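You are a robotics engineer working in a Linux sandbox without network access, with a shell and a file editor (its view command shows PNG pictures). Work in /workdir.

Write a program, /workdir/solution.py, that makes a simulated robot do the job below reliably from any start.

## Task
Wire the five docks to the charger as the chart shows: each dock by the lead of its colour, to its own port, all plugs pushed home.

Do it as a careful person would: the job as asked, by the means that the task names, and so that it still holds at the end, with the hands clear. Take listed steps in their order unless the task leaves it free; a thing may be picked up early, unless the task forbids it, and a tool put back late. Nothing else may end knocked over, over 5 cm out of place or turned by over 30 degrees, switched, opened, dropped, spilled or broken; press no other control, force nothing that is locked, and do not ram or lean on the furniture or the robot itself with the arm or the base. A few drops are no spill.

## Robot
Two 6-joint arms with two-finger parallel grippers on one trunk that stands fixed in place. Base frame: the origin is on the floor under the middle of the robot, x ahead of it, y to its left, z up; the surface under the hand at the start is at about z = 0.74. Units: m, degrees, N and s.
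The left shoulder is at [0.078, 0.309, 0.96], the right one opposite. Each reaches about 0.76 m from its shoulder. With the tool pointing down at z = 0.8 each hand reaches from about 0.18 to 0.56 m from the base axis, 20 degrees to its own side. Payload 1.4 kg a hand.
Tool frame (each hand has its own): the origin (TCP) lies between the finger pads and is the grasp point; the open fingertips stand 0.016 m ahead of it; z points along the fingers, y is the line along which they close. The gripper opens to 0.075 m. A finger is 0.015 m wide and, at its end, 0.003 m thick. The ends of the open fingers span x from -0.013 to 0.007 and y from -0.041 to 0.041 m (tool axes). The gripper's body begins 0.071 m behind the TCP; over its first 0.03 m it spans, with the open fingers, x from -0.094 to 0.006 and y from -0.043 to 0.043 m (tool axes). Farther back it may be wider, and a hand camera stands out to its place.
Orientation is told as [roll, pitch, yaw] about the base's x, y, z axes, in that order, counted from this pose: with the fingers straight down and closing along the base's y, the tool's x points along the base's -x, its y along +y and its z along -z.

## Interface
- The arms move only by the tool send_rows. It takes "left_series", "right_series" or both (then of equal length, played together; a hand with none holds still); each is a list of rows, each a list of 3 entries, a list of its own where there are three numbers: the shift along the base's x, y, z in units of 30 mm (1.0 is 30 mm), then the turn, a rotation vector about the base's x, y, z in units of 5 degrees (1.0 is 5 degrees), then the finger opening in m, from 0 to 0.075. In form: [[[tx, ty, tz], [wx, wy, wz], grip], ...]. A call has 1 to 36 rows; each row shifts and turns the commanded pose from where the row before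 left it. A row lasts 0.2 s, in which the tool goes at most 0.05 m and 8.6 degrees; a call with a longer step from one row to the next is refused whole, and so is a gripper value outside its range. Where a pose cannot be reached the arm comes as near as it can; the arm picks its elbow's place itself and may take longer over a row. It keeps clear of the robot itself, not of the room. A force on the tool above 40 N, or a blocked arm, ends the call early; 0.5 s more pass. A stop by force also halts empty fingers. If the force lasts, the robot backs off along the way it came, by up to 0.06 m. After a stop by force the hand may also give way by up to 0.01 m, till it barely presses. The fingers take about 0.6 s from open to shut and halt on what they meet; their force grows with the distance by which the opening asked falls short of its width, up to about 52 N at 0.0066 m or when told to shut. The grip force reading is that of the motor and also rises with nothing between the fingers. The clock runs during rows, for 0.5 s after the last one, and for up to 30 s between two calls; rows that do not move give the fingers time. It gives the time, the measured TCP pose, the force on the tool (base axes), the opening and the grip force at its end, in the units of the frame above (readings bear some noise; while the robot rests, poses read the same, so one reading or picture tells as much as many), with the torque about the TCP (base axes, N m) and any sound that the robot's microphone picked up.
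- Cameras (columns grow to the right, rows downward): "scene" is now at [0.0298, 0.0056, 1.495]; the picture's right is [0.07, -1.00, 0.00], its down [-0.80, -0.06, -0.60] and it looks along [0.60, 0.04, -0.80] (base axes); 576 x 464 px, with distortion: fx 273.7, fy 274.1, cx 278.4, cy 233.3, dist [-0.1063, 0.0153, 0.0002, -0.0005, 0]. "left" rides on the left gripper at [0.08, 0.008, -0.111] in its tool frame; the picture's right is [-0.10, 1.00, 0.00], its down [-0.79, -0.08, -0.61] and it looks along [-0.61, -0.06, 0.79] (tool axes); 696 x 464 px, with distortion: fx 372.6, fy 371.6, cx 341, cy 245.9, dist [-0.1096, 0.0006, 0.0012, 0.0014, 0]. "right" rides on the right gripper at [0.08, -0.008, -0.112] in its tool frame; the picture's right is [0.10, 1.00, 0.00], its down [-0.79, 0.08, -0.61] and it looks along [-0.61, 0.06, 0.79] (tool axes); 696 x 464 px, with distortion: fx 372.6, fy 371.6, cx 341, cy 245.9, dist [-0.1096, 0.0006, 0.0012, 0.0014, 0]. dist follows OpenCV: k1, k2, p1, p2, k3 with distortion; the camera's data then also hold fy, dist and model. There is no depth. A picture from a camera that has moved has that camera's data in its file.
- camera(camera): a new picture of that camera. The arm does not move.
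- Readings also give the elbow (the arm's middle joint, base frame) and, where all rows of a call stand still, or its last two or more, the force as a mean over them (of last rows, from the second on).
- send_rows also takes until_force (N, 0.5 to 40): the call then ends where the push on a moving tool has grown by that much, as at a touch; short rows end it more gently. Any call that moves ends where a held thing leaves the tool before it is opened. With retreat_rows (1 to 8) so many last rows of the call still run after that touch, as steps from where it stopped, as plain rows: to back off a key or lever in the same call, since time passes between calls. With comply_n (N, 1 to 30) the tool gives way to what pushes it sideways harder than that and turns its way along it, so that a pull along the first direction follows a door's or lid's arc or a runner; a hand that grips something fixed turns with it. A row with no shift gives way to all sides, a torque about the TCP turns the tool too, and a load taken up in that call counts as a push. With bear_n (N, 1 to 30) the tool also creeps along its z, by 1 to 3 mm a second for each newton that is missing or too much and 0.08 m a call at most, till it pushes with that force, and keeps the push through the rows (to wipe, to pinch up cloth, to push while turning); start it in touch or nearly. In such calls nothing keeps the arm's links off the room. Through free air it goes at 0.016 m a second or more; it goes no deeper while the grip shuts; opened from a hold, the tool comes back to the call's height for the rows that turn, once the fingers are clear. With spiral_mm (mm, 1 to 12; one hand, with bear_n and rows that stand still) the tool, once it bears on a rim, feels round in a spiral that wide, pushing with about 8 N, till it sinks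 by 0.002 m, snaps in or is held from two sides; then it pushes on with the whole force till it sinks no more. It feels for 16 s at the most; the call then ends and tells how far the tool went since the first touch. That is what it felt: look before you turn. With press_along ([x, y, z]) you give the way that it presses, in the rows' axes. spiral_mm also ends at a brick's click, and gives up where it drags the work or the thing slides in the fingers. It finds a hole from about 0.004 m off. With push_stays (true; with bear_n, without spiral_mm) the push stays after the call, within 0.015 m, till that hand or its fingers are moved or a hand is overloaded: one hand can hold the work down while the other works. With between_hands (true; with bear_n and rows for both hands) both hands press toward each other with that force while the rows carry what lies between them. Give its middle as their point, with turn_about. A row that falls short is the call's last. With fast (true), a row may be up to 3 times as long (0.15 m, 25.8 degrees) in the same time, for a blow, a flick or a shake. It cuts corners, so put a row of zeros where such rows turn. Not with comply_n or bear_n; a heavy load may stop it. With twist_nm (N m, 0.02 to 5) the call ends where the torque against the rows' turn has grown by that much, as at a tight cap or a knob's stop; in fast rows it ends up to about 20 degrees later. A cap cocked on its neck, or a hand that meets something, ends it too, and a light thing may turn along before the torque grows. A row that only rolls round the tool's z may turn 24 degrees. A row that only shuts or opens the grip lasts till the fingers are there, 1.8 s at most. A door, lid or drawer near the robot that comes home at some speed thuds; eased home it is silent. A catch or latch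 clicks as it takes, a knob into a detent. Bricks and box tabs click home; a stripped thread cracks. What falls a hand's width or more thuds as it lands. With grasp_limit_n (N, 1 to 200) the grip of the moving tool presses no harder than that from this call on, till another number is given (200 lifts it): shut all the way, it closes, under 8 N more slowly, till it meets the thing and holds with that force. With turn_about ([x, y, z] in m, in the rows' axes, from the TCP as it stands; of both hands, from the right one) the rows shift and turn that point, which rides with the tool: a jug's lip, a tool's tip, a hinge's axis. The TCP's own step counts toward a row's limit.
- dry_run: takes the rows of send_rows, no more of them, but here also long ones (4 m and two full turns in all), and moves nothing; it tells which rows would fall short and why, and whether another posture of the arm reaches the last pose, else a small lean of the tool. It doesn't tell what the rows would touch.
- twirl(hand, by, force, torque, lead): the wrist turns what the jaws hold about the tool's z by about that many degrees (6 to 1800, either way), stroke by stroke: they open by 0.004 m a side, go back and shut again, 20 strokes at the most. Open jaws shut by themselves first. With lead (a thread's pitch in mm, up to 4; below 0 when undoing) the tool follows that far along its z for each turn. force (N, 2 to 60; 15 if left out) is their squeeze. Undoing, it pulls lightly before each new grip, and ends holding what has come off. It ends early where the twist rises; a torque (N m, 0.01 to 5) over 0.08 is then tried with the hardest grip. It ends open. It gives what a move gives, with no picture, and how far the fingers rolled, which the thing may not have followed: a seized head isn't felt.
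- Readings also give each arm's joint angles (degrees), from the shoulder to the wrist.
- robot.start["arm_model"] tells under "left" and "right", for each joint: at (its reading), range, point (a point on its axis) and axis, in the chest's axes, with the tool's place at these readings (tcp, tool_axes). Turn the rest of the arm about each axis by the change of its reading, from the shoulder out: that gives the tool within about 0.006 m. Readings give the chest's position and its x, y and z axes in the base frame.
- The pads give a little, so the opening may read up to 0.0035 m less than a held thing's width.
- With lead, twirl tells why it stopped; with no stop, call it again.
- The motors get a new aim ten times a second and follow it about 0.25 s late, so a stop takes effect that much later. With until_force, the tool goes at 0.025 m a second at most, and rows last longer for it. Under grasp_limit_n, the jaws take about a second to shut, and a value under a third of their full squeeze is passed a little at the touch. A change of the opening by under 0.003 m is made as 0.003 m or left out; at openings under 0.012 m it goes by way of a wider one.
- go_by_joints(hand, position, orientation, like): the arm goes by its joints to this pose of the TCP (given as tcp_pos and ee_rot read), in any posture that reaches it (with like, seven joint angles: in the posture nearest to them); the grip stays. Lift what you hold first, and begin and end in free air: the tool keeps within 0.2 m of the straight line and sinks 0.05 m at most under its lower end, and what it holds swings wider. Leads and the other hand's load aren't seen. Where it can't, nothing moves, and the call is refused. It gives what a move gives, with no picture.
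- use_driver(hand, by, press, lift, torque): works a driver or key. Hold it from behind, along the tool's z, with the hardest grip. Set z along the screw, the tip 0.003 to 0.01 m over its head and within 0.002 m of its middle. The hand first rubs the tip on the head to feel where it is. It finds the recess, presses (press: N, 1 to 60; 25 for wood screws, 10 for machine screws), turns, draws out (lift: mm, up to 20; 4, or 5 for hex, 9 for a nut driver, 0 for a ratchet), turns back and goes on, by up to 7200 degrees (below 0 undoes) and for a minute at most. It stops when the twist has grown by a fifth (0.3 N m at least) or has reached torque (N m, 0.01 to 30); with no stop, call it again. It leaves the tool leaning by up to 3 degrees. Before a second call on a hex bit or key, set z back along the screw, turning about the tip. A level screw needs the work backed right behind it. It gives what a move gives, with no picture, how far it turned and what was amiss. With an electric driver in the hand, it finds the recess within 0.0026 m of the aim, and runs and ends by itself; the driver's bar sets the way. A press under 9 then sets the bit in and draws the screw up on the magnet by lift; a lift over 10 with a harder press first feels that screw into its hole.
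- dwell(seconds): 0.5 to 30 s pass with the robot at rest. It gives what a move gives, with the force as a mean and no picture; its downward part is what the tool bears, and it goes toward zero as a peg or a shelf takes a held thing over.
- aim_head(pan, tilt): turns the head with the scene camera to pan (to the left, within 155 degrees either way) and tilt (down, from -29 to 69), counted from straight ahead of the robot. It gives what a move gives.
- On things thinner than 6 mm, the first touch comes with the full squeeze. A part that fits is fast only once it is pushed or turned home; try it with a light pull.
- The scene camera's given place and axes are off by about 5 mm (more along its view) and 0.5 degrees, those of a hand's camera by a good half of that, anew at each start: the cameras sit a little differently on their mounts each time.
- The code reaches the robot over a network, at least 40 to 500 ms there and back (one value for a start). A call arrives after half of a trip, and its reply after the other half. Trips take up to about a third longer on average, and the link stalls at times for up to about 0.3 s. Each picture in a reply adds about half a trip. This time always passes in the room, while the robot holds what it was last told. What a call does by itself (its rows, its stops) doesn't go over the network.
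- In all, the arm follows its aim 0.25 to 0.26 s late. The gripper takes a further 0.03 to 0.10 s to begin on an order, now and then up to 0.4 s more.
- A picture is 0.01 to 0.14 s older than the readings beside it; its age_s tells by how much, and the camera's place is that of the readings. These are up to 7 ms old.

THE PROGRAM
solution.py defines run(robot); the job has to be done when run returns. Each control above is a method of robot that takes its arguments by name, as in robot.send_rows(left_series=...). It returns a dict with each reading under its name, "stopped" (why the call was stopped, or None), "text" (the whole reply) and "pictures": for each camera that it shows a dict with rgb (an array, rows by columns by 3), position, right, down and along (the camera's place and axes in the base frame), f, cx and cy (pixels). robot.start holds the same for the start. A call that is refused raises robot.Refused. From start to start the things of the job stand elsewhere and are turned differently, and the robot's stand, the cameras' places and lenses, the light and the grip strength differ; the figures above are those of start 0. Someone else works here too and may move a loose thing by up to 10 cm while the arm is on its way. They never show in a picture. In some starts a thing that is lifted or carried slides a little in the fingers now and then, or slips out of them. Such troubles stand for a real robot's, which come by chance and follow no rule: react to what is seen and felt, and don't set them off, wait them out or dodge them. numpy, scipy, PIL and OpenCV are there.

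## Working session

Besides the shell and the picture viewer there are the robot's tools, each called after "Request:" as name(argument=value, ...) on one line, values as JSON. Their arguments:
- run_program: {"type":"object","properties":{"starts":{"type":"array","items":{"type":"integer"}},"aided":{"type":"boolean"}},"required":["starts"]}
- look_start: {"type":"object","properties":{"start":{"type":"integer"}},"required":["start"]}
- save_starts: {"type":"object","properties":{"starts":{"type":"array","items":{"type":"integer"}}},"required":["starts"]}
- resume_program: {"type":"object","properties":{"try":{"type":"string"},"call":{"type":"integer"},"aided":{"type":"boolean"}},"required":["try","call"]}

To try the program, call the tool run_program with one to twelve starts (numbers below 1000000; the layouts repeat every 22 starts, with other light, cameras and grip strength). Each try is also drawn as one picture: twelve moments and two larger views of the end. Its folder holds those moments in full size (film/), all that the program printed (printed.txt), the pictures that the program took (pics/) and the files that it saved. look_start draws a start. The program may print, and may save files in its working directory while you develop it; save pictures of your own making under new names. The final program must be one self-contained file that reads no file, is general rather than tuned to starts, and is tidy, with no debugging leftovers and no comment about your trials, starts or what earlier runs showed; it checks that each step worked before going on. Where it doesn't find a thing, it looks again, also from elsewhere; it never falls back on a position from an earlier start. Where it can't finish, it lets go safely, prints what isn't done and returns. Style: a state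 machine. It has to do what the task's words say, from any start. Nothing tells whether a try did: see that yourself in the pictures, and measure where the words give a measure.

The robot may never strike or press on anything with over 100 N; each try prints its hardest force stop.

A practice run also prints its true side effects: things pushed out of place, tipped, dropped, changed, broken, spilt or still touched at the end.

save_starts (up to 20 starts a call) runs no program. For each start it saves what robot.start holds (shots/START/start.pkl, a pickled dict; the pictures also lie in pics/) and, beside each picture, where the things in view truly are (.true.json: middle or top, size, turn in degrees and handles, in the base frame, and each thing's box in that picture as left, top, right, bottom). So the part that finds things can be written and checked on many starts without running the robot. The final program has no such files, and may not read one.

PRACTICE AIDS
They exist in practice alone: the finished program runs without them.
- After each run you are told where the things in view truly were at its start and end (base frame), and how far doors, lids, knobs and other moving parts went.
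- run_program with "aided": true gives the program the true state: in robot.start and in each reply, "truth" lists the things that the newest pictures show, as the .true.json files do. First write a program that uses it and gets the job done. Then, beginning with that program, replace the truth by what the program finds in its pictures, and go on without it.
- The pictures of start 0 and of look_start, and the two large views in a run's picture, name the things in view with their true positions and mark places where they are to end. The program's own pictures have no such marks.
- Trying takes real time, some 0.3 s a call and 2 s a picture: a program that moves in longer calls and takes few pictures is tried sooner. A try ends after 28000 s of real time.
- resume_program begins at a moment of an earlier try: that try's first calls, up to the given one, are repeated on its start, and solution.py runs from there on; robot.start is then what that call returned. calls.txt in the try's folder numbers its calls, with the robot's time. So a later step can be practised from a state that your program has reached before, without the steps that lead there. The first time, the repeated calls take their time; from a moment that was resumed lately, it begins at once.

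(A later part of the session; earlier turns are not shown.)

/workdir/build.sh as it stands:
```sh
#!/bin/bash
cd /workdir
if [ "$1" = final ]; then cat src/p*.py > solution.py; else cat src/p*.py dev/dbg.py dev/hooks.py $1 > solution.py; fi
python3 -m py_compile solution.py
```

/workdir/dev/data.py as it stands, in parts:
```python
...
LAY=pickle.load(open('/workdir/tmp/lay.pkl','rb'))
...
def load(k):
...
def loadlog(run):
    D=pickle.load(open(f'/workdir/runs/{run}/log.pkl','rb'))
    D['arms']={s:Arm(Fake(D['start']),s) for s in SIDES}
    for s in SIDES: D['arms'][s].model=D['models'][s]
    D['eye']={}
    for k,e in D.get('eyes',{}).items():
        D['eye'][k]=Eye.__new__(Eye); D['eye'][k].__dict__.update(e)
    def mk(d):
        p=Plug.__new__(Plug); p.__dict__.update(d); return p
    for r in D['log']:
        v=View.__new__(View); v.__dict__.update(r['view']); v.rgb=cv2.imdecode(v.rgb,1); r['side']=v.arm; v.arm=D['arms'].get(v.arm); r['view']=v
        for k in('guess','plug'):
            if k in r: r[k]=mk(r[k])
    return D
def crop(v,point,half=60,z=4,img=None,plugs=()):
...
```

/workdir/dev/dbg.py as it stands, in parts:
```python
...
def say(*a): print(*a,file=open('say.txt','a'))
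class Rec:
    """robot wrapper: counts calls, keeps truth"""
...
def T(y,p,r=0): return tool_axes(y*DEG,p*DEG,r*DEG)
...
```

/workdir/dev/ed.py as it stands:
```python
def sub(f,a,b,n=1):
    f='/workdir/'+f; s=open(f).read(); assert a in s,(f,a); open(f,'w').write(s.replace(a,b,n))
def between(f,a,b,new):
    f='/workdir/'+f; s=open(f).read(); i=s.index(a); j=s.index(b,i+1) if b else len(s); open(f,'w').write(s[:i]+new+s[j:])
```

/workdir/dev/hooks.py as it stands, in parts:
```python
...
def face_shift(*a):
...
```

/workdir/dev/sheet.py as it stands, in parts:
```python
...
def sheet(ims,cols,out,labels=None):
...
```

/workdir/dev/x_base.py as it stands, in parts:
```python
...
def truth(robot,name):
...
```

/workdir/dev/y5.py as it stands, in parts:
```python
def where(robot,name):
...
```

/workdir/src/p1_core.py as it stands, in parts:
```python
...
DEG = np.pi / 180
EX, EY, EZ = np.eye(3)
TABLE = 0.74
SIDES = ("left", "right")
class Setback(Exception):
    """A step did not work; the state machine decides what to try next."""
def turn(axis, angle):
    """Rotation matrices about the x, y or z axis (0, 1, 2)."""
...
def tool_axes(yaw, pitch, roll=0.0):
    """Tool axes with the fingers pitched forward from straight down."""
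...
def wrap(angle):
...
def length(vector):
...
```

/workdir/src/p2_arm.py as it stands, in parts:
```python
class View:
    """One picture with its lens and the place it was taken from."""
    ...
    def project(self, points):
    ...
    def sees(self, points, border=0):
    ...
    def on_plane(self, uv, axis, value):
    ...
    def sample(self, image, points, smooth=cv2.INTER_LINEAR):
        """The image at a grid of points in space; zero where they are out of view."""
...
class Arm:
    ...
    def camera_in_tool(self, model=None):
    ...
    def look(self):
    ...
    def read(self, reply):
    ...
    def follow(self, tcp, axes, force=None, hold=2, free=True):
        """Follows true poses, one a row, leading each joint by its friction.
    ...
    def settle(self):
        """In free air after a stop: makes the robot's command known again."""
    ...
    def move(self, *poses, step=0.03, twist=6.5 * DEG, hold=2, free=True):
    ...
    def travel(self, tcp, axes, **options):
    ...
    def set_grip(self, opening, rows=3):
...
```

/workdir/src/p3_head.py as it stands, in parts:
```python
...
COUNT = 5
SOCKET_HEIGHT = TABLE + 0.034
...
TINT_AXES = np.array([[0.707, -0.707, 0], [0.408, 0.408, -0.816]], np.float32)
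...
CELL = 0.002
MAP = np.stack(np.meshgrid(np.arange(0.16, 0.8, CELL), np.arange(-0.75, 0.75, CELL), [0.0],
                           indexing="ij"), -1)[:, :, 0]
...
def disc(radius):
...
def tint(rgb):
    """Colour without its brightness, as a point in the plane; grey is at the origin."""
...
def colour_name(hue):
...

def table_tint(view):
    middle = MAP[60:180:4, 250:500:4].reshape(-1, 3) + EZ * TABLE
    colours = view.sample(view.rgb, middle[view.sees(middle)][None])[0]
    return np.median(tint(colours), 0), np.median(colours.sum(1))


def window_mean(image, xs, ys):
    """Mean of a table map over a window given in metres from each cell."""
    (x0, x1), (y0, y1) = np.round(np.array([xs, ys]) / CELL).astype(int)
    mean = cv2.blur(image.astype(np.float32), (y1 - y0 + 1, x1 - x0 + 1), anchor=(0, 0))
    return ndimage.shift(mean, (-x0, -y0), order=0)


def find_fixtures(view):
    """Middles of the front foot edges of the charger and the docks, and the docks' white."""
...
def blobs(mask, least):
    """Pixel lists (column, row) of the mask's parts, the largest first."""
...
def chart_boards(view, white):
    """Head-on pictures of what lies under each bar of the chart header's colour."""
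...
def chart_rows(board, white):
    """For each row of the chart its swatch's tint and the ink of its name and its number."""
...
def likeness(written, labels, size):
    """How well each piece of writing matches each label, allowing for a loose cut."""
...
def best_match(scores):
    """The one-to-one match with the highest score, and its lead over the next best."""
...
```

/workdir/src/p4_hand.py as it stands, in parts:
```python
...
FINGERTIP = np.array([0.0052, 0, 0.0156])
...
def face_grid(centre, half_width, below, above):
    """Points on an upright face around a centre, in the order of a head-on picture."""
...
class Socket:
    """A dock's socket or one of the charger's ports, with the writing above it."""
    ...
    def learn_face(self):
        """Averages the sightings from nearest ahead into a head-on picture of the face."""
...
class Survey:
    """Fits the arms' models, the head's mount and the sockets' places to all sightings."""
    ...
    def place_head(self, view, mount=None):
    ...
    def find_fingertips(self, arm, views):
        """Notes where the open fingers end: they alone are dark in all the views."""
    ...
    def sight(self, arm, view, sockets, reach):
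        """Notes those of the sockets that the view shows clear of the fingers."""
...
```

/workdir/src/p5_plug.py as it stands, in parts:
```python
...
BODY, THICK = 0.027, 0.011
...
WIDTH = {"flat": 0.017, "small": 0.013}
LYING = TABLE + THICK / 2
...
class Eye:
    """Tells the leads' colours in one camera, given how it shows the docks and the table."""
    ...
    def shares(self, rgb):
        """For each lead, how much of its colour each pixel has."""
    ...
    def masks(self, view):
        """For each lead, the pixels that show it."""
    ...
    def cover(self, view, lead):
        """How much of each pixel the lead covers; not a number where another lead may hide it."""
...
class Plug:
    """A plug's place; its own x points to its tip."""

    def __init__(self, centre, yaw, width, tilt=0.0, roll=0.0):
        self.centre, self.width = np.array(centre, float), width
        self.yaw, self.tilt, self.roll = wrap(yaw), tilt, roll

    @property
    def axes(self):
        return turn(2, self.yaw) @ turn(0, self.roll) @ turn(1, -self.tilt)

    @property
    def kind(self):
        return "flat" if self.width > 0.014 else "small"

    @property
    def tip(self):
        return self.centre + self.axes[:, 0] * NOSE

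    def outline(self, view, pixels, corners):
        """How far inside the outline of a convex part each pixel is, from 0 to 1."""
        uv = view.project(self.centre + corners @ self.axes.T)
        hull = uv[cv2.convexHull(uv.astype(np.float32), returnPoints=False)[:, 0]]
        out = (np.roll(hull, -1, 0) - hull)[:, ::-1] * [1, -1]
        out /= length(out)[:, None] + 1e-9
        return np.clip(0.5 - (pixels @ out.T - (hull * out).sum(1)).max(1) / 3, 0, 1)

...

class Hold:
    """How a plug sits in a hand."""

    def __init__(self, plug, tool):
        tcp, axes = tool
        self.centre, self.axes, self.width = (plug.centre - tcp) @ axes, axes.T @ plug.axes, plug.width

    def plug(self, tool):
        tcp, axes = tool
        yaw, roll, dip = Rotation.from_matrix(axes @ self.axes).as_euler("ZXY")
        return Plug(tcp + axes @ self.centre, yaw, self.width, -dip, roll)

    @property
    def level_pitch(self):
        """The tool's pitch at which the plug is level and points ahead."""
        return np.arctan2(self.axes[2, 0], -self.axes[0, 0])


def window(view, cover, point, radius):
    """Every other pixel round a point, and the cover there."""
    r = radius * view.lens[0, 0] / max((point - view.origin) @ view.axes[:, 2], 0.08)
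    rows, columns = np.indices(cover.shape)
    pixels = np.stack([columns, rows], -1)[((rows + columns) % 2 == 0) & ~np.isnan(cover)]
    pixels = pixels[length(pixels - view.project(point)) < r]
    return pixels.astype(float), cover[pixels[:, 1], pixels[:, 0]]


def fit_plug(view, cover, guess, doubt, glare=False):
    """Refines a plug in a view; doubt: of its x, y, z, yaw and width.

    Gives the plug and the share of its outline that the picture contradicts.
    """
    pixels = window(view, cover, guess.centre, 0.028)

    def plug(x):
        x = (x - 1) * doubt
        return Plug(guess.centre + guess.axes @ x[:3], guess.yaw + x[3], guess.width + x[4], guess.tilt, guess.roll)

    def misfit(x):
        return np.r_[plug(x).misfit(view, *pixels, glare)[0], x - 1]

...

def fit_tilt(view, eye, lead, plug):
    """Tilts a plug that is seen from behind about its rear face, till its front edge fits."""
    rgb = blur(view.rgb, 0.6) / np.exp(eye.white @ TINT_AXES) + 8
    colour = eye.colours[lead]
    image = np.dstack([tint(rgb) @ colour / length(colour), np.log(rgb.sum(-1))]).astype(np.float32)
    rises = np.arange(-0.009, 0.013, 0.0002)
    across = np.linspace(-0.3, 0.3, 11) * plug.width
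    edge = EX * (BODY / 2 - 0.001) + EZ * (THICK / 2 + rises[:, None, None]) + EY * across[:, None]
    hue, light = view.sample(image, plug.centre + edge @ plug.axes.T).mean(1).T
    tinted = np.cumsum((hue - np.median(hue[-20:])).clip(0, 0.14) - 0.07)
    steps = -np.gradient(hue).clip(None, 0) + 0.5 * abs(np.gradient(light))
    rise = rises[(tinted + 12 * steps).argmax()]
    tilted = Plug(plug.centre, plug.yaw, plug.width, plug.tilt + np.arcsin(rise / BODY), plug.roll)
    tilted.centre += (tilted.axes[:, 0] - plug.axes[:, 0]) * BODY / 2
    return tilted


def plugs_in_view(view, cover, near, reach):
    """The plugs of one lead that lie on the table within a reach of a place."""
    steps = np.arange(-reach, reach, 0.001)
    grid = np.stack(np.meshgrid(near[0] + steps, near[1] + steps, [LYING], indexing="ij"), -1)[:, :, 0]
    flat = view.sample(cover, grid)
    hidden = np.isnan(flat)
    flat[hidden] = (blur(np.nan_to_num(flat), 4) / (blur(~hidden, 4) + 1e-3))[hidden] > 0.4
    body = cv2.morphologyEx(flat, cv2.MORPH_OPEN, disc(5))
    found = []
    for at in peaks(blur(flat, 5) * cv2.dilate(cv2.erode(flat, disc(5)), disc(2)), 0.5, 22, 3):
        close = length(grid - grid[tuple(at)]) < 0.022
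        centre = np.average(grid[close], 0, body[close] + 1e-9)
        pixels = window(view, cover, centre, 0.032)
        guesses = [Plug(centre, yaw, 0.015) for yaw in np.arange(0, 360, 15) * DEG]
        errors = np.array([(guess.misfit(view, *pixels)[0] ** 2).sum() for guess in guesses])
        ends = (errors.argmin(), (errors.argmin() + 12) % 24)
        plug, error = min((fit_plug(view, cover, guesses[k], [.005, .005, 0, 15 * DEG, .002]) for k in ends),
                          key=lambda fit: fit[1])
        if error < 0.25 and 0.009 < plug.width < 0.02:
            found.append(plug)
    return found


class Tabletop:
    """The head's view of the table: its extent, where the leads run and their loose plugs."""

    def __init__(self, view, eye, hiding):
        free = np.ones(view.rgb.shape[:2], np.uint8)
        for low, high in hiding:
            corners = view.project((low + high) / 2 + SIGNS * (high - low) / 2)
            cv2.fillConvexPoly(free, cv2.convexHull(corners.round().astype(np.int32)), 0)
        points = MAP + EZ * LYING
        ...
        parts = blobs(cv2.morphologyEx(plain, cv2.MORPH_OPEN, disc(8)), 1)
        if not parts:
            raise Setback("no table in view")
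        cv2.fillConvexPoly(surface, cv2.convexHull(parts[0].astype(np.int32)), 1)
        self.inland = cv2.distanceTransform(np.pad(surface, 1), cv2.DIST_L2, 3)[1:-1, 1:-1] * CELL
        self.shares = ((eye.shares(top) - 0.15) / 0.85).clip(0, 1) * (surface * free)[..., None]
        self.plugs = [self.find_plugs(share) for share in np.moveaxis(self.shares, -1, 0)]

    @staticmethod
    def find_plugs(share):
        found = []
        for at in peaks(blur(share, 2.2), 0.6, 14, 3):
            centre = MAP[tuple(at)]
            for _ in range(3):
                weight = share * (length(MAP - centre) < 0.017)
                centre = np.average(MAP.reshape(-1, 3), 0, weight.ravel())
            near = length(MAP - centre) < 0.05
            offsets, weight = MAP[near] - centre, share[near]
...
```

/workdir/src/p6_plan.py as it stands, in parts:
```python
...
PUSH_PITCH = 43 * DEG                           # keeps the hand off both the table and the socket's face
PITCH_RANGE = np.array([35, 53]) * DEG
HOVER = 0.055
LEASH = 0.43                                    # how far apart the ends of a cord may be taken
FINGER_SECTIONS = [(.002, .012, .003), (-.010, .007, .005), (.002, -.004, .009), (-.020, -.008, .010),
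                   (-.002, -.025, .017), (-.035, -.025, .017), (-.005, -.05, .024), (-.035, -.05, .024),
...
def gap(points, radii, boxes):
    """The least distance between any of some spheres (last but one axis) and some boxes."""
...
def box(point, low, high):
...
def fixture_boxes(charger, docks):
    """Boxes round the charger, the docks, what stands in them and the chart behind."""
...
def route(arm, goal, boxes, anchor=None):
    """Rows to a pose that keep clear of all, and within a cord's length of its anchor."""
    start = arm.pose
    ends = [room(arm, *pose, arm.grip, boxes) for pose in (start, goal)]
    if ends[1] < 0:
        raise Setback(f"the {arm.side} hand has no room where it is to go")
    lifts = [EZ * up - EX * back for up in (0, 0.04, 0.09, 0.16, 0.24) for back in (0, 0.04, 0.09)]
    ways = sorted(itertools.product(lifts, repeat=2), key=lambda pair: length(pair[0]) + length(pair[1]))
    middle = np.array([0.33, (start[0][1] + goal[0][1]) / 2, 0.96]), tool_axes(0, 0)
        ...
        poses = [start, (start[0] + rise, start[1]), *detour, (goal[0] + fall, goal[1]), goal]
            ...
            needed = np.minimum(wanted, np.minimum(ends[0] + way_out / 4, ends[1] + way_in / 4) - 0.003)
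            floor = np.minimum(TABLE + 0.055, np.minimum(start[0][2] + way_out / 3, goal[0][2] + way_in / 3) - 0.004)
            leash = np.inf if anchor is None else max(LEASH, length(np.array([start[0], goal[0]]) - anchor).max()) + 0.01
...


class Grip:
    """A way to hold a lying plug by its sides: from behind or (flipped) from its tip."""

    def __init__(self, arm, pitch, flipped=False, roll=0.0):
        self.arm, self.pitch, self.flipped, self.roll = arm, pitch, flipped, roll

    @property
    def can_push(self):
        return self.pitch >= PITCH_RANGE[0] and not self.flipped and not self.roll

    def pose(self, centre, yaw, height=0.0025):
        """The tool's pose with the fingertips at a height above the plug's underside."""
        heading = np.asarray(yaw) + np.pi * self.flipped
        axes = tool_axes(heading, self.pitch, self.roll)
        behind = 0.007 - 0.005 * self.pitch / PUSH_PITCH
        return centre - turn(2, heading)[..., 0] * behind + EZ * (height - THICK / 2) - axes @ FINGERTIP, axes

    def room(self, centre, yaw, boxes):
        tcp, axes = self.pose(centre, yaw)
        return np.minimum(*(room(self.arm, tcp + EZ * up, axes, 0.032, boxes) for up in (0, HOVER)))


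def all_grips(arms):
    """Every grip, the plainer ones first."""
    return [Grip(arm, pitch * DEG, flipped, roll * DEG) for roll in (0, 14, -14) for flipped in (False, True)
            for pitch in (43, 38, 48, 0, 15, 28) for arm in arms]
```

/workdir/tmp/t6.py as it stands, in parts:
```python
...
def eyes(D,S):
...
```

View /workdir/tmp/a.png

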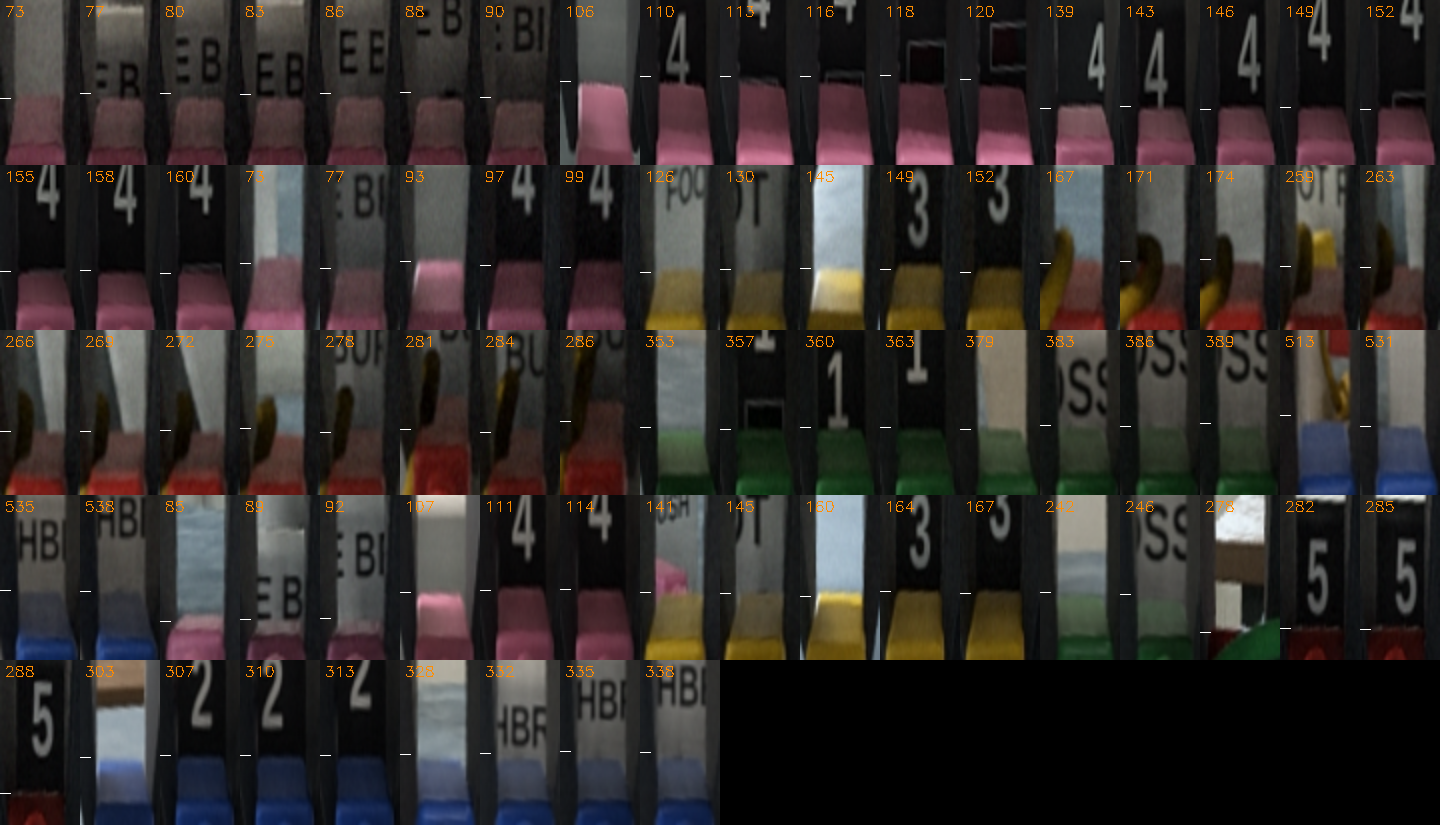

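```bash
cd /workdir && cat > tmp/u6.py <<'E'
exec(open('/workdir/dev/data.py').read())
R=pickle.load(open('/workdir/tmp/strips.pkl','rb'))
rises=np.arange(0.013,-0.009,-0.0002)[::-1]
def est(r,lo,hi,win,fine):
    im=r['im'][::-1,13:27].astype(np.float32)/np.exp(r['white']@TINT_AXES)
    rgb=ndimage.gaussian_filter1d(im.mean(1),1.0,axis=0)
    c=r['colour']; u=c/length(c); t=tint(rgb+8); hue=t@u-abs(t@[u[1],-u[0]])
    s=((hue-lo)/(hi-lo)).clip(0,1)
    step=np.convolve(np.pad(s,win,'edge'),np.r_[-np.ones(win),0,np.ones(win)]/win,'valid')
    k=(step-(rises/0.02)**2).argmax()
    g=length(np.gradient(np.sqrt(rgb+10),axis=0))*np.exp(-((rises-rises[k])/fine)**2/2)
    return rises[k],rises[g.argmax()],step[k]
for lo,hi,win,fine in [(0.02,0.12,12,0.001),(0.04,0.14,12,0.001),(0.03,0.2,12,0.001),(0.02,0.12,20,0.001),(0.02,0.12,12,0.0006),(0.02,0.12,12,0.0015),(0.0,0.15,15,0.001)]:
    E=np.array([est(r,lo,hi,win,fine) for r in R]); T=np.array([r['true'] for r in R]); e=(E[:,:2]-T[:,None])/BODY/DEG
    print(lo,hi,win,fine,'med',np.median(e,0).round(1),'mad',(1.48*np.median(abs(e-np.median(e,0)),0)).round(2),'bad',[(R[k]['n'],round(e[k,1]),round(E[k,2],2)) for k in range(len(R)) if abs(e[k,1])>2.5])
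E
python3 tmp/u6.py
```

```text
0.02 0.12 12 0.001 med [1.  0.3] mad [1.74 1.27] bad [(118, 9, np.float64(0.87)), (152, 3, np.float64(0.92)), (160, 3, np.float64(0.96)), (281, 10, np.float64(0.73)), (286, 6, np.float64(0.76)), (357, 6, np.float64(0.67)), (383, -13, np.float64(0.68)), (89, -4, np.float64(0.81)), (92, -4, np.float64(0.81)), (278, 26, np.float64(0.91)), (303, 14, np.float64(0.82))]
0.04 0.14 12 0.001 med [0.6 0.1] mad [1.78 1.43] bad [(86, -15, np.float64(0.64)), (90, -14, np.float64(0.66)), (152, 3, np.float64(0.94)), (160, 3, np.float64(0.96)), (281, 10, np.float64(0.91)), (286, 6, np.float64(0.93)), (379, -12, np.float64(0.49)), (383, -13, np.float64(0.86)), (386, -13, np.float64(0.71)), (389, -13, np.float64(0.67)), (89, -4, np.float64(0.92)), (92, -4, np.float64(0.84)), (242, -12, np.float64(0.82)), (246, -11, np.float64(0.71)), (278, 26, np.float64(0.77)), (303, 14, np.float64(0.64))]
0.03 0.2 12 0.001 med [ 0.2 -0.2] mad [2.05 1.76] bad [(77, -15, np.float64(0.65)), (80, -15, np.float64(0.65)), (83, -14, np.float64(0.68)), (86, -15, np.float64(0.7)), (88, -15, np.float64(0.63)), (90, -14, np.float64(0.69)), (160, 3, np.float64(0.93)), (281, 10, np.float64(0.84)), (286, 6, np.float64(0.88)), (353, -13, np.float64(0.75)), (379, -12, np.float64(0.61)), (383, -13, np.float64(0.83)), (386, -13, np.float64(0.73)), (389, -13, np.float64(0.71)), (538, -8, np.float64(0.48)), (89, -4, np.float64(0.88)), (92, -4, np.float64(0.82)), (242, -12, np.float64(0.81)), (246, -11, np.float64(0.76)), (278, 26, np.float64(0.5))]
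0.02 0.12 20 0.001 med [1.1 0.3] mad [1.81 1.32] bad [(118, 10, np.float64(0.66)), (120, 15, np.float64(0.94)), (152, 3, np.float64(0.95)), (160, 3, np.float64(0.97)), (281, 10, np.float64(0.71)), (286, 6, np.float64(0.76)), (357, 6, np.float64(0.8)), (383, -13, np.float64(0.64)), (89, -4, np.float64(0.88)), (92, -4, np.float64(0.89)), (242, -12, np.float64(0.59)), (278, 26, np.float64(0.94)), (303, 14, np.float64(0.81)), (328, 6, np.float64(0.38))]
0.02 0.12 12 0.0006 med [1.  0.5] mad [1.74 1.35] bad [(118, 9, np.float64(0.87)), (152, 3, np.float64(0.92)), (160, 3, np.float64(0.96)), (99, 3, np.float64(0.9)), (281, 10, np.float64(0.73)), (286, 6, np.float64(0.76)), (357, 6, np.float64(0.67)), (383, -12, np.float64(0.68)), (89, -4, np.float64(0.81)), (92, -4, np.float64(0.81)), (278, 26, np.float64(0.91)), (303, 14, np.float64(0.82))]
0.02 0.12 12 0.0015 med [1.  0.2] mad [1.74 1.31] bad [(118, 9, np.float64(0.87)), (152, 3, np.float64(0.92)), (160, 3, np.float64(0.96)), (281, 10, np.float64(0.73)), (286, 6, np.float64(0.76)), (357, 6, np.float64(0.67)), (383, -13, np.float64(0.68)), (89, -4, np.float64(0.81)), (92, -4, np.float64(0.81)), (278, 26, np.float64(0.91)), (303, 14, np.float64(0.82))]
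0.0 0.15 15 0.001 med [0.6 0.2] mad [1.68 1.27] bad [(90, -14, np.float64(0.51)), (152, 3, np.float64(0.84)), (160, 3, np.float64(0.86)), (281, 10, np.float64(0.68)), (286, 6, np.float64(0.69)), (383, -13, np.float64(0.63)), (89, -4, np.float64(0.77)), (92, -4, np.float64(0.77)), (242, -12, np.float64(0.61)), (278, 26, np.float64(0.73)), (303, 14, np.float64(0.67))]
```

```bash
cd /workdir && cp -r src tmp/src_029 && python3 - <<'E'
exec(open('dev/ed.py').read())
between('src/p3_head.py','def table_tint(view):','def window_mean','''def table_tint(*views):
    """The tint and the brightness of the table's top."""
    middle = MAP[60:180:4, 100:650:4] + EZ * TABLE
    colours = np.vstack([view.sample(view.rgb, middle)[view.sees(middle)] for view in views])
    return np.median(tint(colours), 0), np.median(colours.sum(1))


''')
sub('src/p3_head.py','middle = MAP[60:180:4, 100:650:4]','middle = MAP[60:180:4, 200:550:4]')
between('src/p5_plug.py','class Hold:','def window(','')
between('src/p5_plug.py','def fit_tilt(','def plugs_in_view','''class Hold:
    """How a plug sits in a hand: where its rear face is, and the tool's pitch that makes it level."""

    RISES = np.arange(-0.009, 0.013, 0.0002)

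    def __init__(self, plug, tool):
        tcp, axes = tool
        self.rear, self.width = (plug.rear - tcp) @ axes * [1, 0, 1], plug.width
        self.pitch = self.first_pitch = np.arccos(-axes[2, 2])
        self.evidence = np.zeros((2, len(self.RISES)))

    def plug(self, tool, pitch=None):
        tcp, axes = tool
        own = axes @ tool_axes(0, self.pitch if pitch is None else pitch).T
        yaw, roll, dip = Rotation.from_matrix(own).as_euler("ZXY")
        return Plug(tcp + axes @ self.rear + own[:, 0] * BODY / 2, yaw, self.width, -dip, roll)

    def front_edge(self, view, eye, lead):
        """For each rise of the plug's front edge: does its colour end there, and how sharply."""
        plug = self.plug(view.tool, self.first_pitch)
        across = np.linspace(-0.27, 0.27, 13)[:, None] * plug.width
        edge = EX * (BODY / 2 - 0.001) + EZ * (THICK / 2 + self.RISES[:, None, None]) + EY * across
        strip = view.sample(view.rgb, plug.centre + edge @ plug.axes.T, cv2.INTER_CUBIC).mean(1)
        rgb = ndimage.gaussian_filter1d(strip / np.exp(eye.white @ TINT_AXES), 1.0, axis=0)
        hue, (u, v) = tint(rgb + 8), eye.colours[lead] / length(eye.colours[lead])
        coloured = ((hue @ [u, v] - abs(hue @ [v, -u]) - 0.02) / 0.1).clip(0, 1)
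        sharp = length(np.gradient(np.sqrt(rgb.clip(0) + 10), axis=0))
        return ndimage.convolve1d(coloured, np.sign(np.arange(-12, 13)) / 12, mode="nearest"), sharp / (sharp + 0.3)

    def refit(self, view, eye, lead):
        """Takes in one more picture from the hand; gives the share of the outline that it contradicts."""
        tcp, axes = view.tool
        plug, error = fit_plug(view, eye.cover(view, lead), self.plug(view.tool), [0, .001, .003, 0, .0003], glare=True)
        self.rear = (plug.rear - tcp) @ axes
        self.evidence = 0.6 * self.evidence + [*self.front_edge(view, eye, lead), ] - np.outer([1, 0], self.RISES / 0.014) ** 2
        near = np.exp(-((self.RISES - self.RISES[self.evidence[0].argmax()]) / 0.0012) ** 2 / 2)
        self.pitch = self.first_pitch - np.arcsin(self.RISES[(self.evidence[1] * near).argmax()] / BODY)
        return error


''')
sub('src/p5_plug.py','''        self.evidence = 0.6 * self.evidence + [*self.front_edge(view, eye, lead), ] - np.outer([1, 0], self.RISES / 0.014) ** 2
''','''        ends, sharp = self.front_edge(view, eye, lead)
        self.evidence = 0.6 * self.evidence + [ends - (self.RISES / 0.014) ** 2, sharp]
''')
sub('src/p5_plug.py','''    def outline(self''','''    @property
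    def rear(self):
        return self.centre - self.axes[:, 0] * BODY / 2

    def outline(self''')
E
cat > tmp/u3.py <<'E'
exec(open('/workdir/dev/data.py').read())
S0=np.c_[np.array([[.485,.38],[.485,.29],[.565,-.25],[.485,-.39],[.485,-.48]]+[[.565,.067-.036*k] for k in range(5)]),[.774]*10]
ims=[];lab=[];rows=[]
for run in sys.argv[1:]:
  D=loadlog(run); k=int(run.split('start')[1])%22; S=S0+np.r_[LAY[k]['d'][:2],0]
  socks=[]
  for s in D['sockets']:
      o=Socket(s['point'],s['in_dock']); o.face=s['face']; socks.append(o)
  H=None
  for r in D['log']:
    if not r['held']: H=None; gp=np.arccos(-r['view'].tool[1][2,2]); continue
    if not r['truth']: continue
    v=r['view']; eye=D['eye'][r['side']]; g=r['guess']; t=r['truth']; tcp,axes=v.tool
    if H is None: g.width=WIDTH[r['kind']]; H=Hold(g,v.tool); H.pitch=H.first_pitch=gp
    e=H.refit(v,eye,r['lead']); q=H.plug(v.tool)
    line='%s %d %s%d e %.2f tilt %.1f true %d hy %.1f'%(run[-2:],r['n'],r['kind'][0],r['lead'],e,q.tilt/DEG,t['tilt']-90,H.rear[1]*1e3)
    so=min(socks,key=lambda s:length(s.point-r['socket']))
    tip=np.array(t['centre'])+0.023*np.array([1,np.sin((t['yaw']+90)*DEG),np.sin((t['tilt']-90)*DEG)]); true=tip-S[length(S-so.point).argmin()]
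    bad=abs(q.tilt/DEG-t['tilt']+90)>2.5
    if length(true)<0.012:
        near=[o for o in socks if o.in_dock==so.in_dock and length(o.point-so.point)<0.04]
        shift,score=face_shift(v,near,eye.masks(v).max(-1).astype(np.float32))
        m=v.on_plane(v.project(q.tip),0,so.point[0])-so.point-shift
        line+=' | miss err %s true %s sc %.2f'%(((m-true)*1e3).round(1)[1:],(true*1e3).round(1),score); rows.append([*(m-true)[1:]*1e3,q.tilt/DEG-t['tilt']+90,true[0]*1e3,r['kind']=='flat',r['side']=='left'])
        bad|=abs((m-true)[1:]).max()>0.0015
    if bad: print(line); ims.append(crop(v,q.centre,45,2,plugs=[(q,(0,255,255))])); lab.append(r['n'])
rows=np.array(rows); rows=rows[rows[:,3]<2.5]
for f in(0,1):
  for l in (0,1):
    x=rows[(rows[:,4]==f)&(rows[:,5]==l),:3]; print('flat' if f else 'small','left' if l else 'right',len(x),np.median(x,0).round(2),x.std(0).round(2))
if ims: sheet(ims[:32],8,'/workdir/tmp/a.png',lab)
E
python3 tmp/u3.py 028_start0 029_start1 029_start3
```

```text
t0 90 s2 e 0.09 tilt 4.7 true 5 hy 0.1 | miss err [0.5 1.7] true [ 6.  -0.4  0. ] sc 0.58
t0 122 f2 e 0.16 tilt 1.1 true -58 hy 0.4
t0 152 f2 e 0.11 tilt 0.2 true -1 hy 0.4 | miss err [0.2 1.7] true [ 0.   5.  -3.4] sc 0.79
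t1 99 f2 e 0.08 tilt 1.0 true -2 hy 0.2 | miss err [0.  2.1] true [ 5.  -0.   0.2] sc 0.80
t1 152 f3 e 0.11 tilt 1.0 true -1 hy -0.0 | miss err [0.2 1.8] true [ 1.  -1.  -0.4] sc 0.80
t1 278 s4 e 0.17 tilt 0.9 true 1 hy 1.6 | miss err [ 0.8 -3.8] true [ 1.  -3.4 -1.6] sc 0.62
t1 281 s4 e 0.21 tilt 1.6 true 2 hy 2.7 | miss err [ 2.6 -5.7] true [ 1.   3.  -0.2] sc 0.76
t1 284 s4 e 0.25 tilt 1.4 true 1 hy 2.9 | miss err [ 2.6 -5.8] true [ 1.   1.  -0.6] sc 0.74
t1 286 s4 e 0.32 tilt 1.2 true 4 hy 2.8 | miss err [ 2.3 -7. ] true [4.  0.6 0.6] sc 0.70
t3 167 f3 e 0.08 tilt 2.6 true 1 hy -0.2 | miss err [-0.4  1.8] true [ 1.  -0.  -0.6] sc 0.80
t3 246 s1 e 0.12 tilt -1.1 true -1 hy 0.2 | miss err [-0.1  2.2] true [ 2.   0.  -0.4] sc 0.70
t3 278 f4 e 0.27 tilt 14.8 true -11 hy 0.2
t3 282 f4 e 0.15 tilt 2.2 true -1 hy 0.3 | miss err [0.1 1.1] true [ 0.  -2.   3.6] sc 0.81
t3 303 f0 e 0.07 tilt 14.2 true 0 hy 0.1
t3 313 f0 e 0.07 tilt 1.8 true 1 hy 0.3 | miss err [-0.   1.8] true [ 2.   1.  -0.6] sc 0.83
small right 13 [ 0.42  0.01 -0.07] [0.85 2.31 0.71]
small left 9 [ 0.19  0.69 -0.6 ] [0.16 0.73 0.69]
flat right 8 [0.12 1.08 1.57] [0.28 0.53 0.75]
flat left 20 [0.37 0.9  0.64] [0.35 0.46 0.63]
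```

```bash
cd /workdir && python3 - <<'E'
exec(open('dev/ed.py').read())
# ---- planning
between('src/p6_plan.py','class Grip:',None,'''class Grip:
    """A way to hold a lying plug by its sides: from behind or (flipped) from its tip."""

    def __init__(self, arm, pitch, flipped=False):
        self.arm, self.pitch, self.flipped = arm, pitch, flipped
        self.steep = pitch < PITCH_RANGE[0]
        self.can_push = not self.steep and not flipped

    def pose(self, centre, yaw):
        """The tool's pose; a steep grip takes the plug's upper part, above any cord beside it."""
        heading = np.asarray(yaw) + np.pi * self.flipped
        axes = tool_axes(heading, self.pitch)
        behind, low = 0.007 - 0.005 * self.pitch / PUSH_PITCH, 0.001 if self.steep else 0.003
        return centre - turn(2, heading)[..., 0] * behind - EZ * low - axes @ FINGERTIP, axes

    def room(self, centre, yaw, boxes):
        tcp, axes = self.pose(centre, yaw)
        return np.minimum(*(room(self.arm, tcp + EZ * up, axes, 0.03, boxes) for up in (0, HOVER)))


def all_grips(arms):
    """Every grip, the plainer ones first."""
    return [Grip(arm, pitch * DEG, flipped) for flipped in (False, True)
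            for pitch in (43, 38, 48, 0, 15, 28) for arm in arms]


class Planner:
    """Chooses grips, and places on the table to set a plug down."""

    def __init__(self, arms, fixtures):
        self.arms, self.fixtures, self.grips, self.maps = arms, fixtures, all_grips(arms), {}

    def open_grips(self, plug, boxes):
        return [grip for grip in self.grips if grip.room(plug.centre, plug.yaw, boxes) > 0.004]

    def reach(self, grip):
        """At which stages and headings a grip has room."""
        key = grip.arm, grip.pitch
        if key not in self.maps:
            self.maps[key] = np.stack([Grip(*key).room(STAGES, yaw, self.fixtures) for yaw in HEADINGS], -1) > 0.008
        return np.roll(self.maps[key], len(HEADINGS) // 2 * grip.flipped, -1)

    def pushers(self, home):
        """The arms that can push a plug home there."""
        def fit(arm):
            return min(room(arm, *Grip(arm, pitch).pose(home.centre - EX * back, 0), 0.03, self.fixtures)
                       for pitch in PUSH_PITCH + np.array([-4, 4]) * DEG for back in (0, 0.022))
        return [arm for arm in self.arms if fit(arm) > 0] or [max(self.arms, key=fit)]

    def readiness(self, home):
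        """How surely a plug at each stage and heading can be taken in a grip for pushing it home."""
        return np.max([ndimage.uniform_filter(self.reach(Grip(arm, PUSH_PITCH)) * 1.0, (3, 3, 5),
                                              mode=("constant", "constant", "wrap")) for arm in self.pushers(home)], 0)

    def cheapest(self, grips, plug, cost, boxes):
        """The grip and the stage with the least cost, given one for each stage and heading."""
        options = []
        for grip in grips:
            if sum(other.arm is grip.arm and other.flipped == grip.flipped and other.pitch < grip.pitch
                   for other in grips) < 2:
                turns = abs(wrap(HEADINGS + np.pi * grip.flipped) - wrap(plug.yaw + np.pi * grip.flipped))
                total = np.where(self.reach(grip) & (turns < 170 * DEG), cost + 0.04 * turns + 0.05 * grip.pitch, np.inf)
                for at in zip(*np.unravel_index(np.argsort(total, None)[:40], total.shape)):
                    if np.isfinite(total[at]) and grip.room(STAGES[at[:2]], HEADINGS[at[2]], boxes) > 0.006:
                        options.append((total[at], grip, Plug(STAGES[at[:2]], HEADINGS[at[2]], plug.width)))
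                        break
        if not options:
            raise Setback("no grip and no place to set it down")
        return min(options, key=lambda option: option[0])[1:]
''')
sub('src/p6_plan.py','FINGER_SECTIONS =','''CRUISE = TABLE + 0.085                          # takes the fingers over the cords of seated plugs
STAGES = np.stack(np.meshgrid(np.arange(0.21, 0.62, 0.015), np.arange(-0.72, 0.721, 0.03), [LYING],
                              indexing="ij"), -1)[:, :, 0]
HEADINGS = np.arange(-180, 180, 15) * DEG
FINGER_SECTIONS =''')
sub('src/p6_plan.py','np.minimum(TABLE + 0.055, np.minimum(start[0][2] + way_out / 3, goal[0][2] + way_in / 3) - 0.004)','np.minimum(CRUISE, np.minimum(start[0][2] + way_out * 0.6, goal[0][2] + way_in * 0.6)) - 0.004')
sub('src/p6_plan.py','for up in (0, 0.04, 0.09, 0.16, 0.24)','for up in (0, 0.045, 0.09, 0.16, 0.24)')

# ---- table and close looks
between('src/p5_plug.py','def plugs_in_view','    flat = view.sample(cover','''def table_grid(near, reach):
    """Points a millimetre apart, at the height of a lying plug's middle."""
    steps = np.arange(-reach, reach, 0.001)
    return np.stack(np.meshgrid(near[0] + steps, near[1] + steps, [LYING], indexing="ij"), -1)[:, :, 0]


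def plugs_in_view(view, cover, near, reach):
    """The plugs of one lead that lie on the table within a reach of a place."""
    grid = table_grid(near, reach)
''')
sub('src/p5_plug.py','class Tabletop:','''class Surroundings:
    """How other leads lie round a plug, as a hand sees it from above."""

    def __init__(self, view, masks, lead, plug):
        grid = table_grid(plug.centre, 0.11)
        own = view.sample(masks[..., lead].copy(), grid)
        others = view.sample(np.delete(masks, lead, -1).max(-1), grid)
        x, y, _ = np.moveaxis((grid - plug.centre) @ plug.axes, -1, 0)
        beside = abs(y) - plug.width / 2
        self.covered = others[(beside < -0.002) & (x > -0.02) & (x < BODY / 2)].sum() > 12
        self.flanked = others[(beside < 0.011) & (x > -0.016) & (x < 0.01)].sum() > 12
        labels = cv2.connectedComponents(own)[1]
        joined = np.isin(labels, labels[(beside < 0) & (abs(x) < BODY / 2) & (own > 0)])
        near, beyond = (cv2.dilate(part.astype(np.uint8), disc(10)) for part in (joined, own & ~joined))
        self.pinned = (near & beyond & others)[np.hypot(x, y) < 0.1].sum() > 12


def cord_in_view(view, masks, lead, near):
    """A straight, free piece of a lead's cord near a place: a point on it and its direction."""
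    grid = table_grid(near, 0.05) - EZ * 0.003
    own = view.sample(masks[..., lead].copy(), grid)
    others = view.sample(np.delete(masks, lead, -1).max(-1), grid) | cv2.morphologyEx(own, cv2.MORPH_OPEN, disc(4))
    clear = cv2.distanceTransform(1 - others, cv2.DIST_L2, 3) * 0.001
    points = grid[own > 0]
    for point in points[np.argsort(length(points - near) + 6 * (0.018 - clear[own > 0]).clip(0))[::8]]:
        piece = points[length(points - point) < 0.014]
        if len(piece) > 40:
            _, spread, directions = np.linalg.svd(piece - piece.mean(0), full_matrices=False)
            if spread[1] < 0.27 * spread[0]:
                return piece.mean(0), directions[0]
    raise Setback("no free piece of the cord shows")


class Tabletop:''')
sub('src/p5_plug.py','''    @staticmethod
    def find_plugs''','''    def cord(self, lead):
        """Points of the table where a lead shows."""
        parts = blobs(self.shares[..., lead] > 0.2, 25)
        return np.vstack([np.empty((0, 3))] + [MAP[part[:, 1], part[:, 0]] + EZ * LYING for part in parts])

    def hazard(self, points, lead):
        """A cost for being near the table's edge or near another lead."""
        cells = ((points - MAP[0, 0])[..., :2] / CELL).round().astype(int).clip(0, np.array(MAP.shape[:2]) - 1)
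        cells = tuple(np.moveaxis(cells, -1, 0))
        others = np.delete(self.shares, lead, -1).max(-1) < 0.3
        clear = cv2.distanceTransform(others.astype(np.uint8), cv2.DIST_L2, 3)[cells] * CELL
        return 8 * (0.025 - clear).clip(0) + 20 * (0.055 - self.inland[cells]).clip(0)

    @staticmethod
    def find_plugs''')
E
cat > src/p7_job.py <<'E'


# ----------------------------------------------------------------------------
# The job as a state machine: each state does one step, checks it and names the next.
#
# Cords that hook each other pull plugs out, so the work goes in this order: the dock
# plugs of the leads that lie the right way round; then the leads that lie the wrong
# way round are drawn out lengthwise to their docks' side; then the charger plugs of
# the former; last the latter, one whole lead at a time.
# ----------------------------------------------------------------------------

HEAD_POSES = [(0, 54), (18, 50), (-18, 50), (8, 44), (-8, 58)]
SURVEY_POSES = [(0, 28, 0, 0.24), (24, 36, -13, 0.21), (-24, 36, 13, 0.21), (0, 42, 0, 0.19)]
LOOK_POSES = [(0, 0, 0, 0.2), (0, 12, 0, 0.2), (0, -12, 0, 0.2), (30, 0, 0, 0.2), (-30, 0, 0, 0.2),
              (0, 24, 0, 0.21), (0, 12, 0, 0.26), (0, 28, 0, 0.28), (0, 0, 0, 0.33), (0, 12, 0, 0.4)]
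STROKES = [(18, 3), (21, 4), (24, 4)]           # newtons of push, degrees of rocking
AIM_HEIGHTS = [0.0008, 0.0008, 0.0023, -0.0007, 0.0038]
MOST_TRIES = 14


class End:
    """One end of a lead and the socket it belongs in."""

    def __init__(self, lead, kind, socket, name):
        self.lead, self.kind, self.socket, self.name = lead, kind, socket, name
        self.other = self.plug = None
        self.seated = self.doubted = self.waiting = self.crossed = self.towed = False
        self.tries = self.fumbles = 0

    @property
    def home(self):
        return Plug(self.socket.point - EX * BODY / 2, 0, WIDTH[self.kind])

    @property
    def place(self):
        return self.home.centre if self.seated or self.plug is None else self.plug.centre

    @property
    def span(self):
        """From this end's socket to the other's."""
        return self.other.socket.point - self.socket.point

    @property
    def needs_tow(self):
        return self.crossed and not (self.socket.in_dock or self.towed or self.other.seated)

    def rank(self):
        if self.needs_tow:
            step = 1, length(self.span)
        elif self.crossed:
            step = 3, -length(self.span), not self.socket.in_dock
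        elif self.socket.in_dock:
            step = 0, -length(self.span)
        else:
            step = 2 if self.other.seated else 4, -self.place[1] * np.sign(self.span[1])
        return step[0] > 2, self.waiting and step[0] < 3, *step


class Wiring:
    def __init__(self, robot):
        self.robot = robot
        self.arms = [Arm(robot, side) for side in SIDES]
        self.fixtures, self.ends = [], []
        self.end = self.grip = self.hold = self.head_pose = None
        self.looks = self.setbacks = 0
        self.inspected = False

    def run(self):
        state = self.find_layout
        while state:
            try:
                state = state()
            except (Setback, self.robot.Refused) as trouble:
                print(f"{state.__name__}: {trouble}")
                self.setbacks += 1
                state = self.recover if self.setbacks < 50 else self.finish

    # -- helpers

    def fixed(self):
        return self.fixtures + [box(end.socket.point, [-0.04, -0.009, -0.006], [0, 0.009, 0.006])
                                for end in self.ends if end.seated]

    def obstacles(self, arm):
        return self.fixed() + [box(other.pose[0], [-0.14, -0.09, -0.02], [0.11, 0.09, 0.3])
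                               for other in self.arms if other is not arm]

    def go(self, arm, pose):
        anchor = self.end.other.place if self.hold is not None and self.end.other.seated else None
        arm.travel(*route(arm, pose, self.obstacles(arm), anchor))
        arm.settle()

    def park(self, but=None):
        for arm in self.arms:
            place = np.array([0.22, 0.5 * np.sign(arm.linkage.base[1]), 1.0])
            if arm is not but and length(arm.pose[0] - place) > 0.02:
                self.go(arm, (place, tool_axes(0, 0)))

    def nearest_first(self, point):
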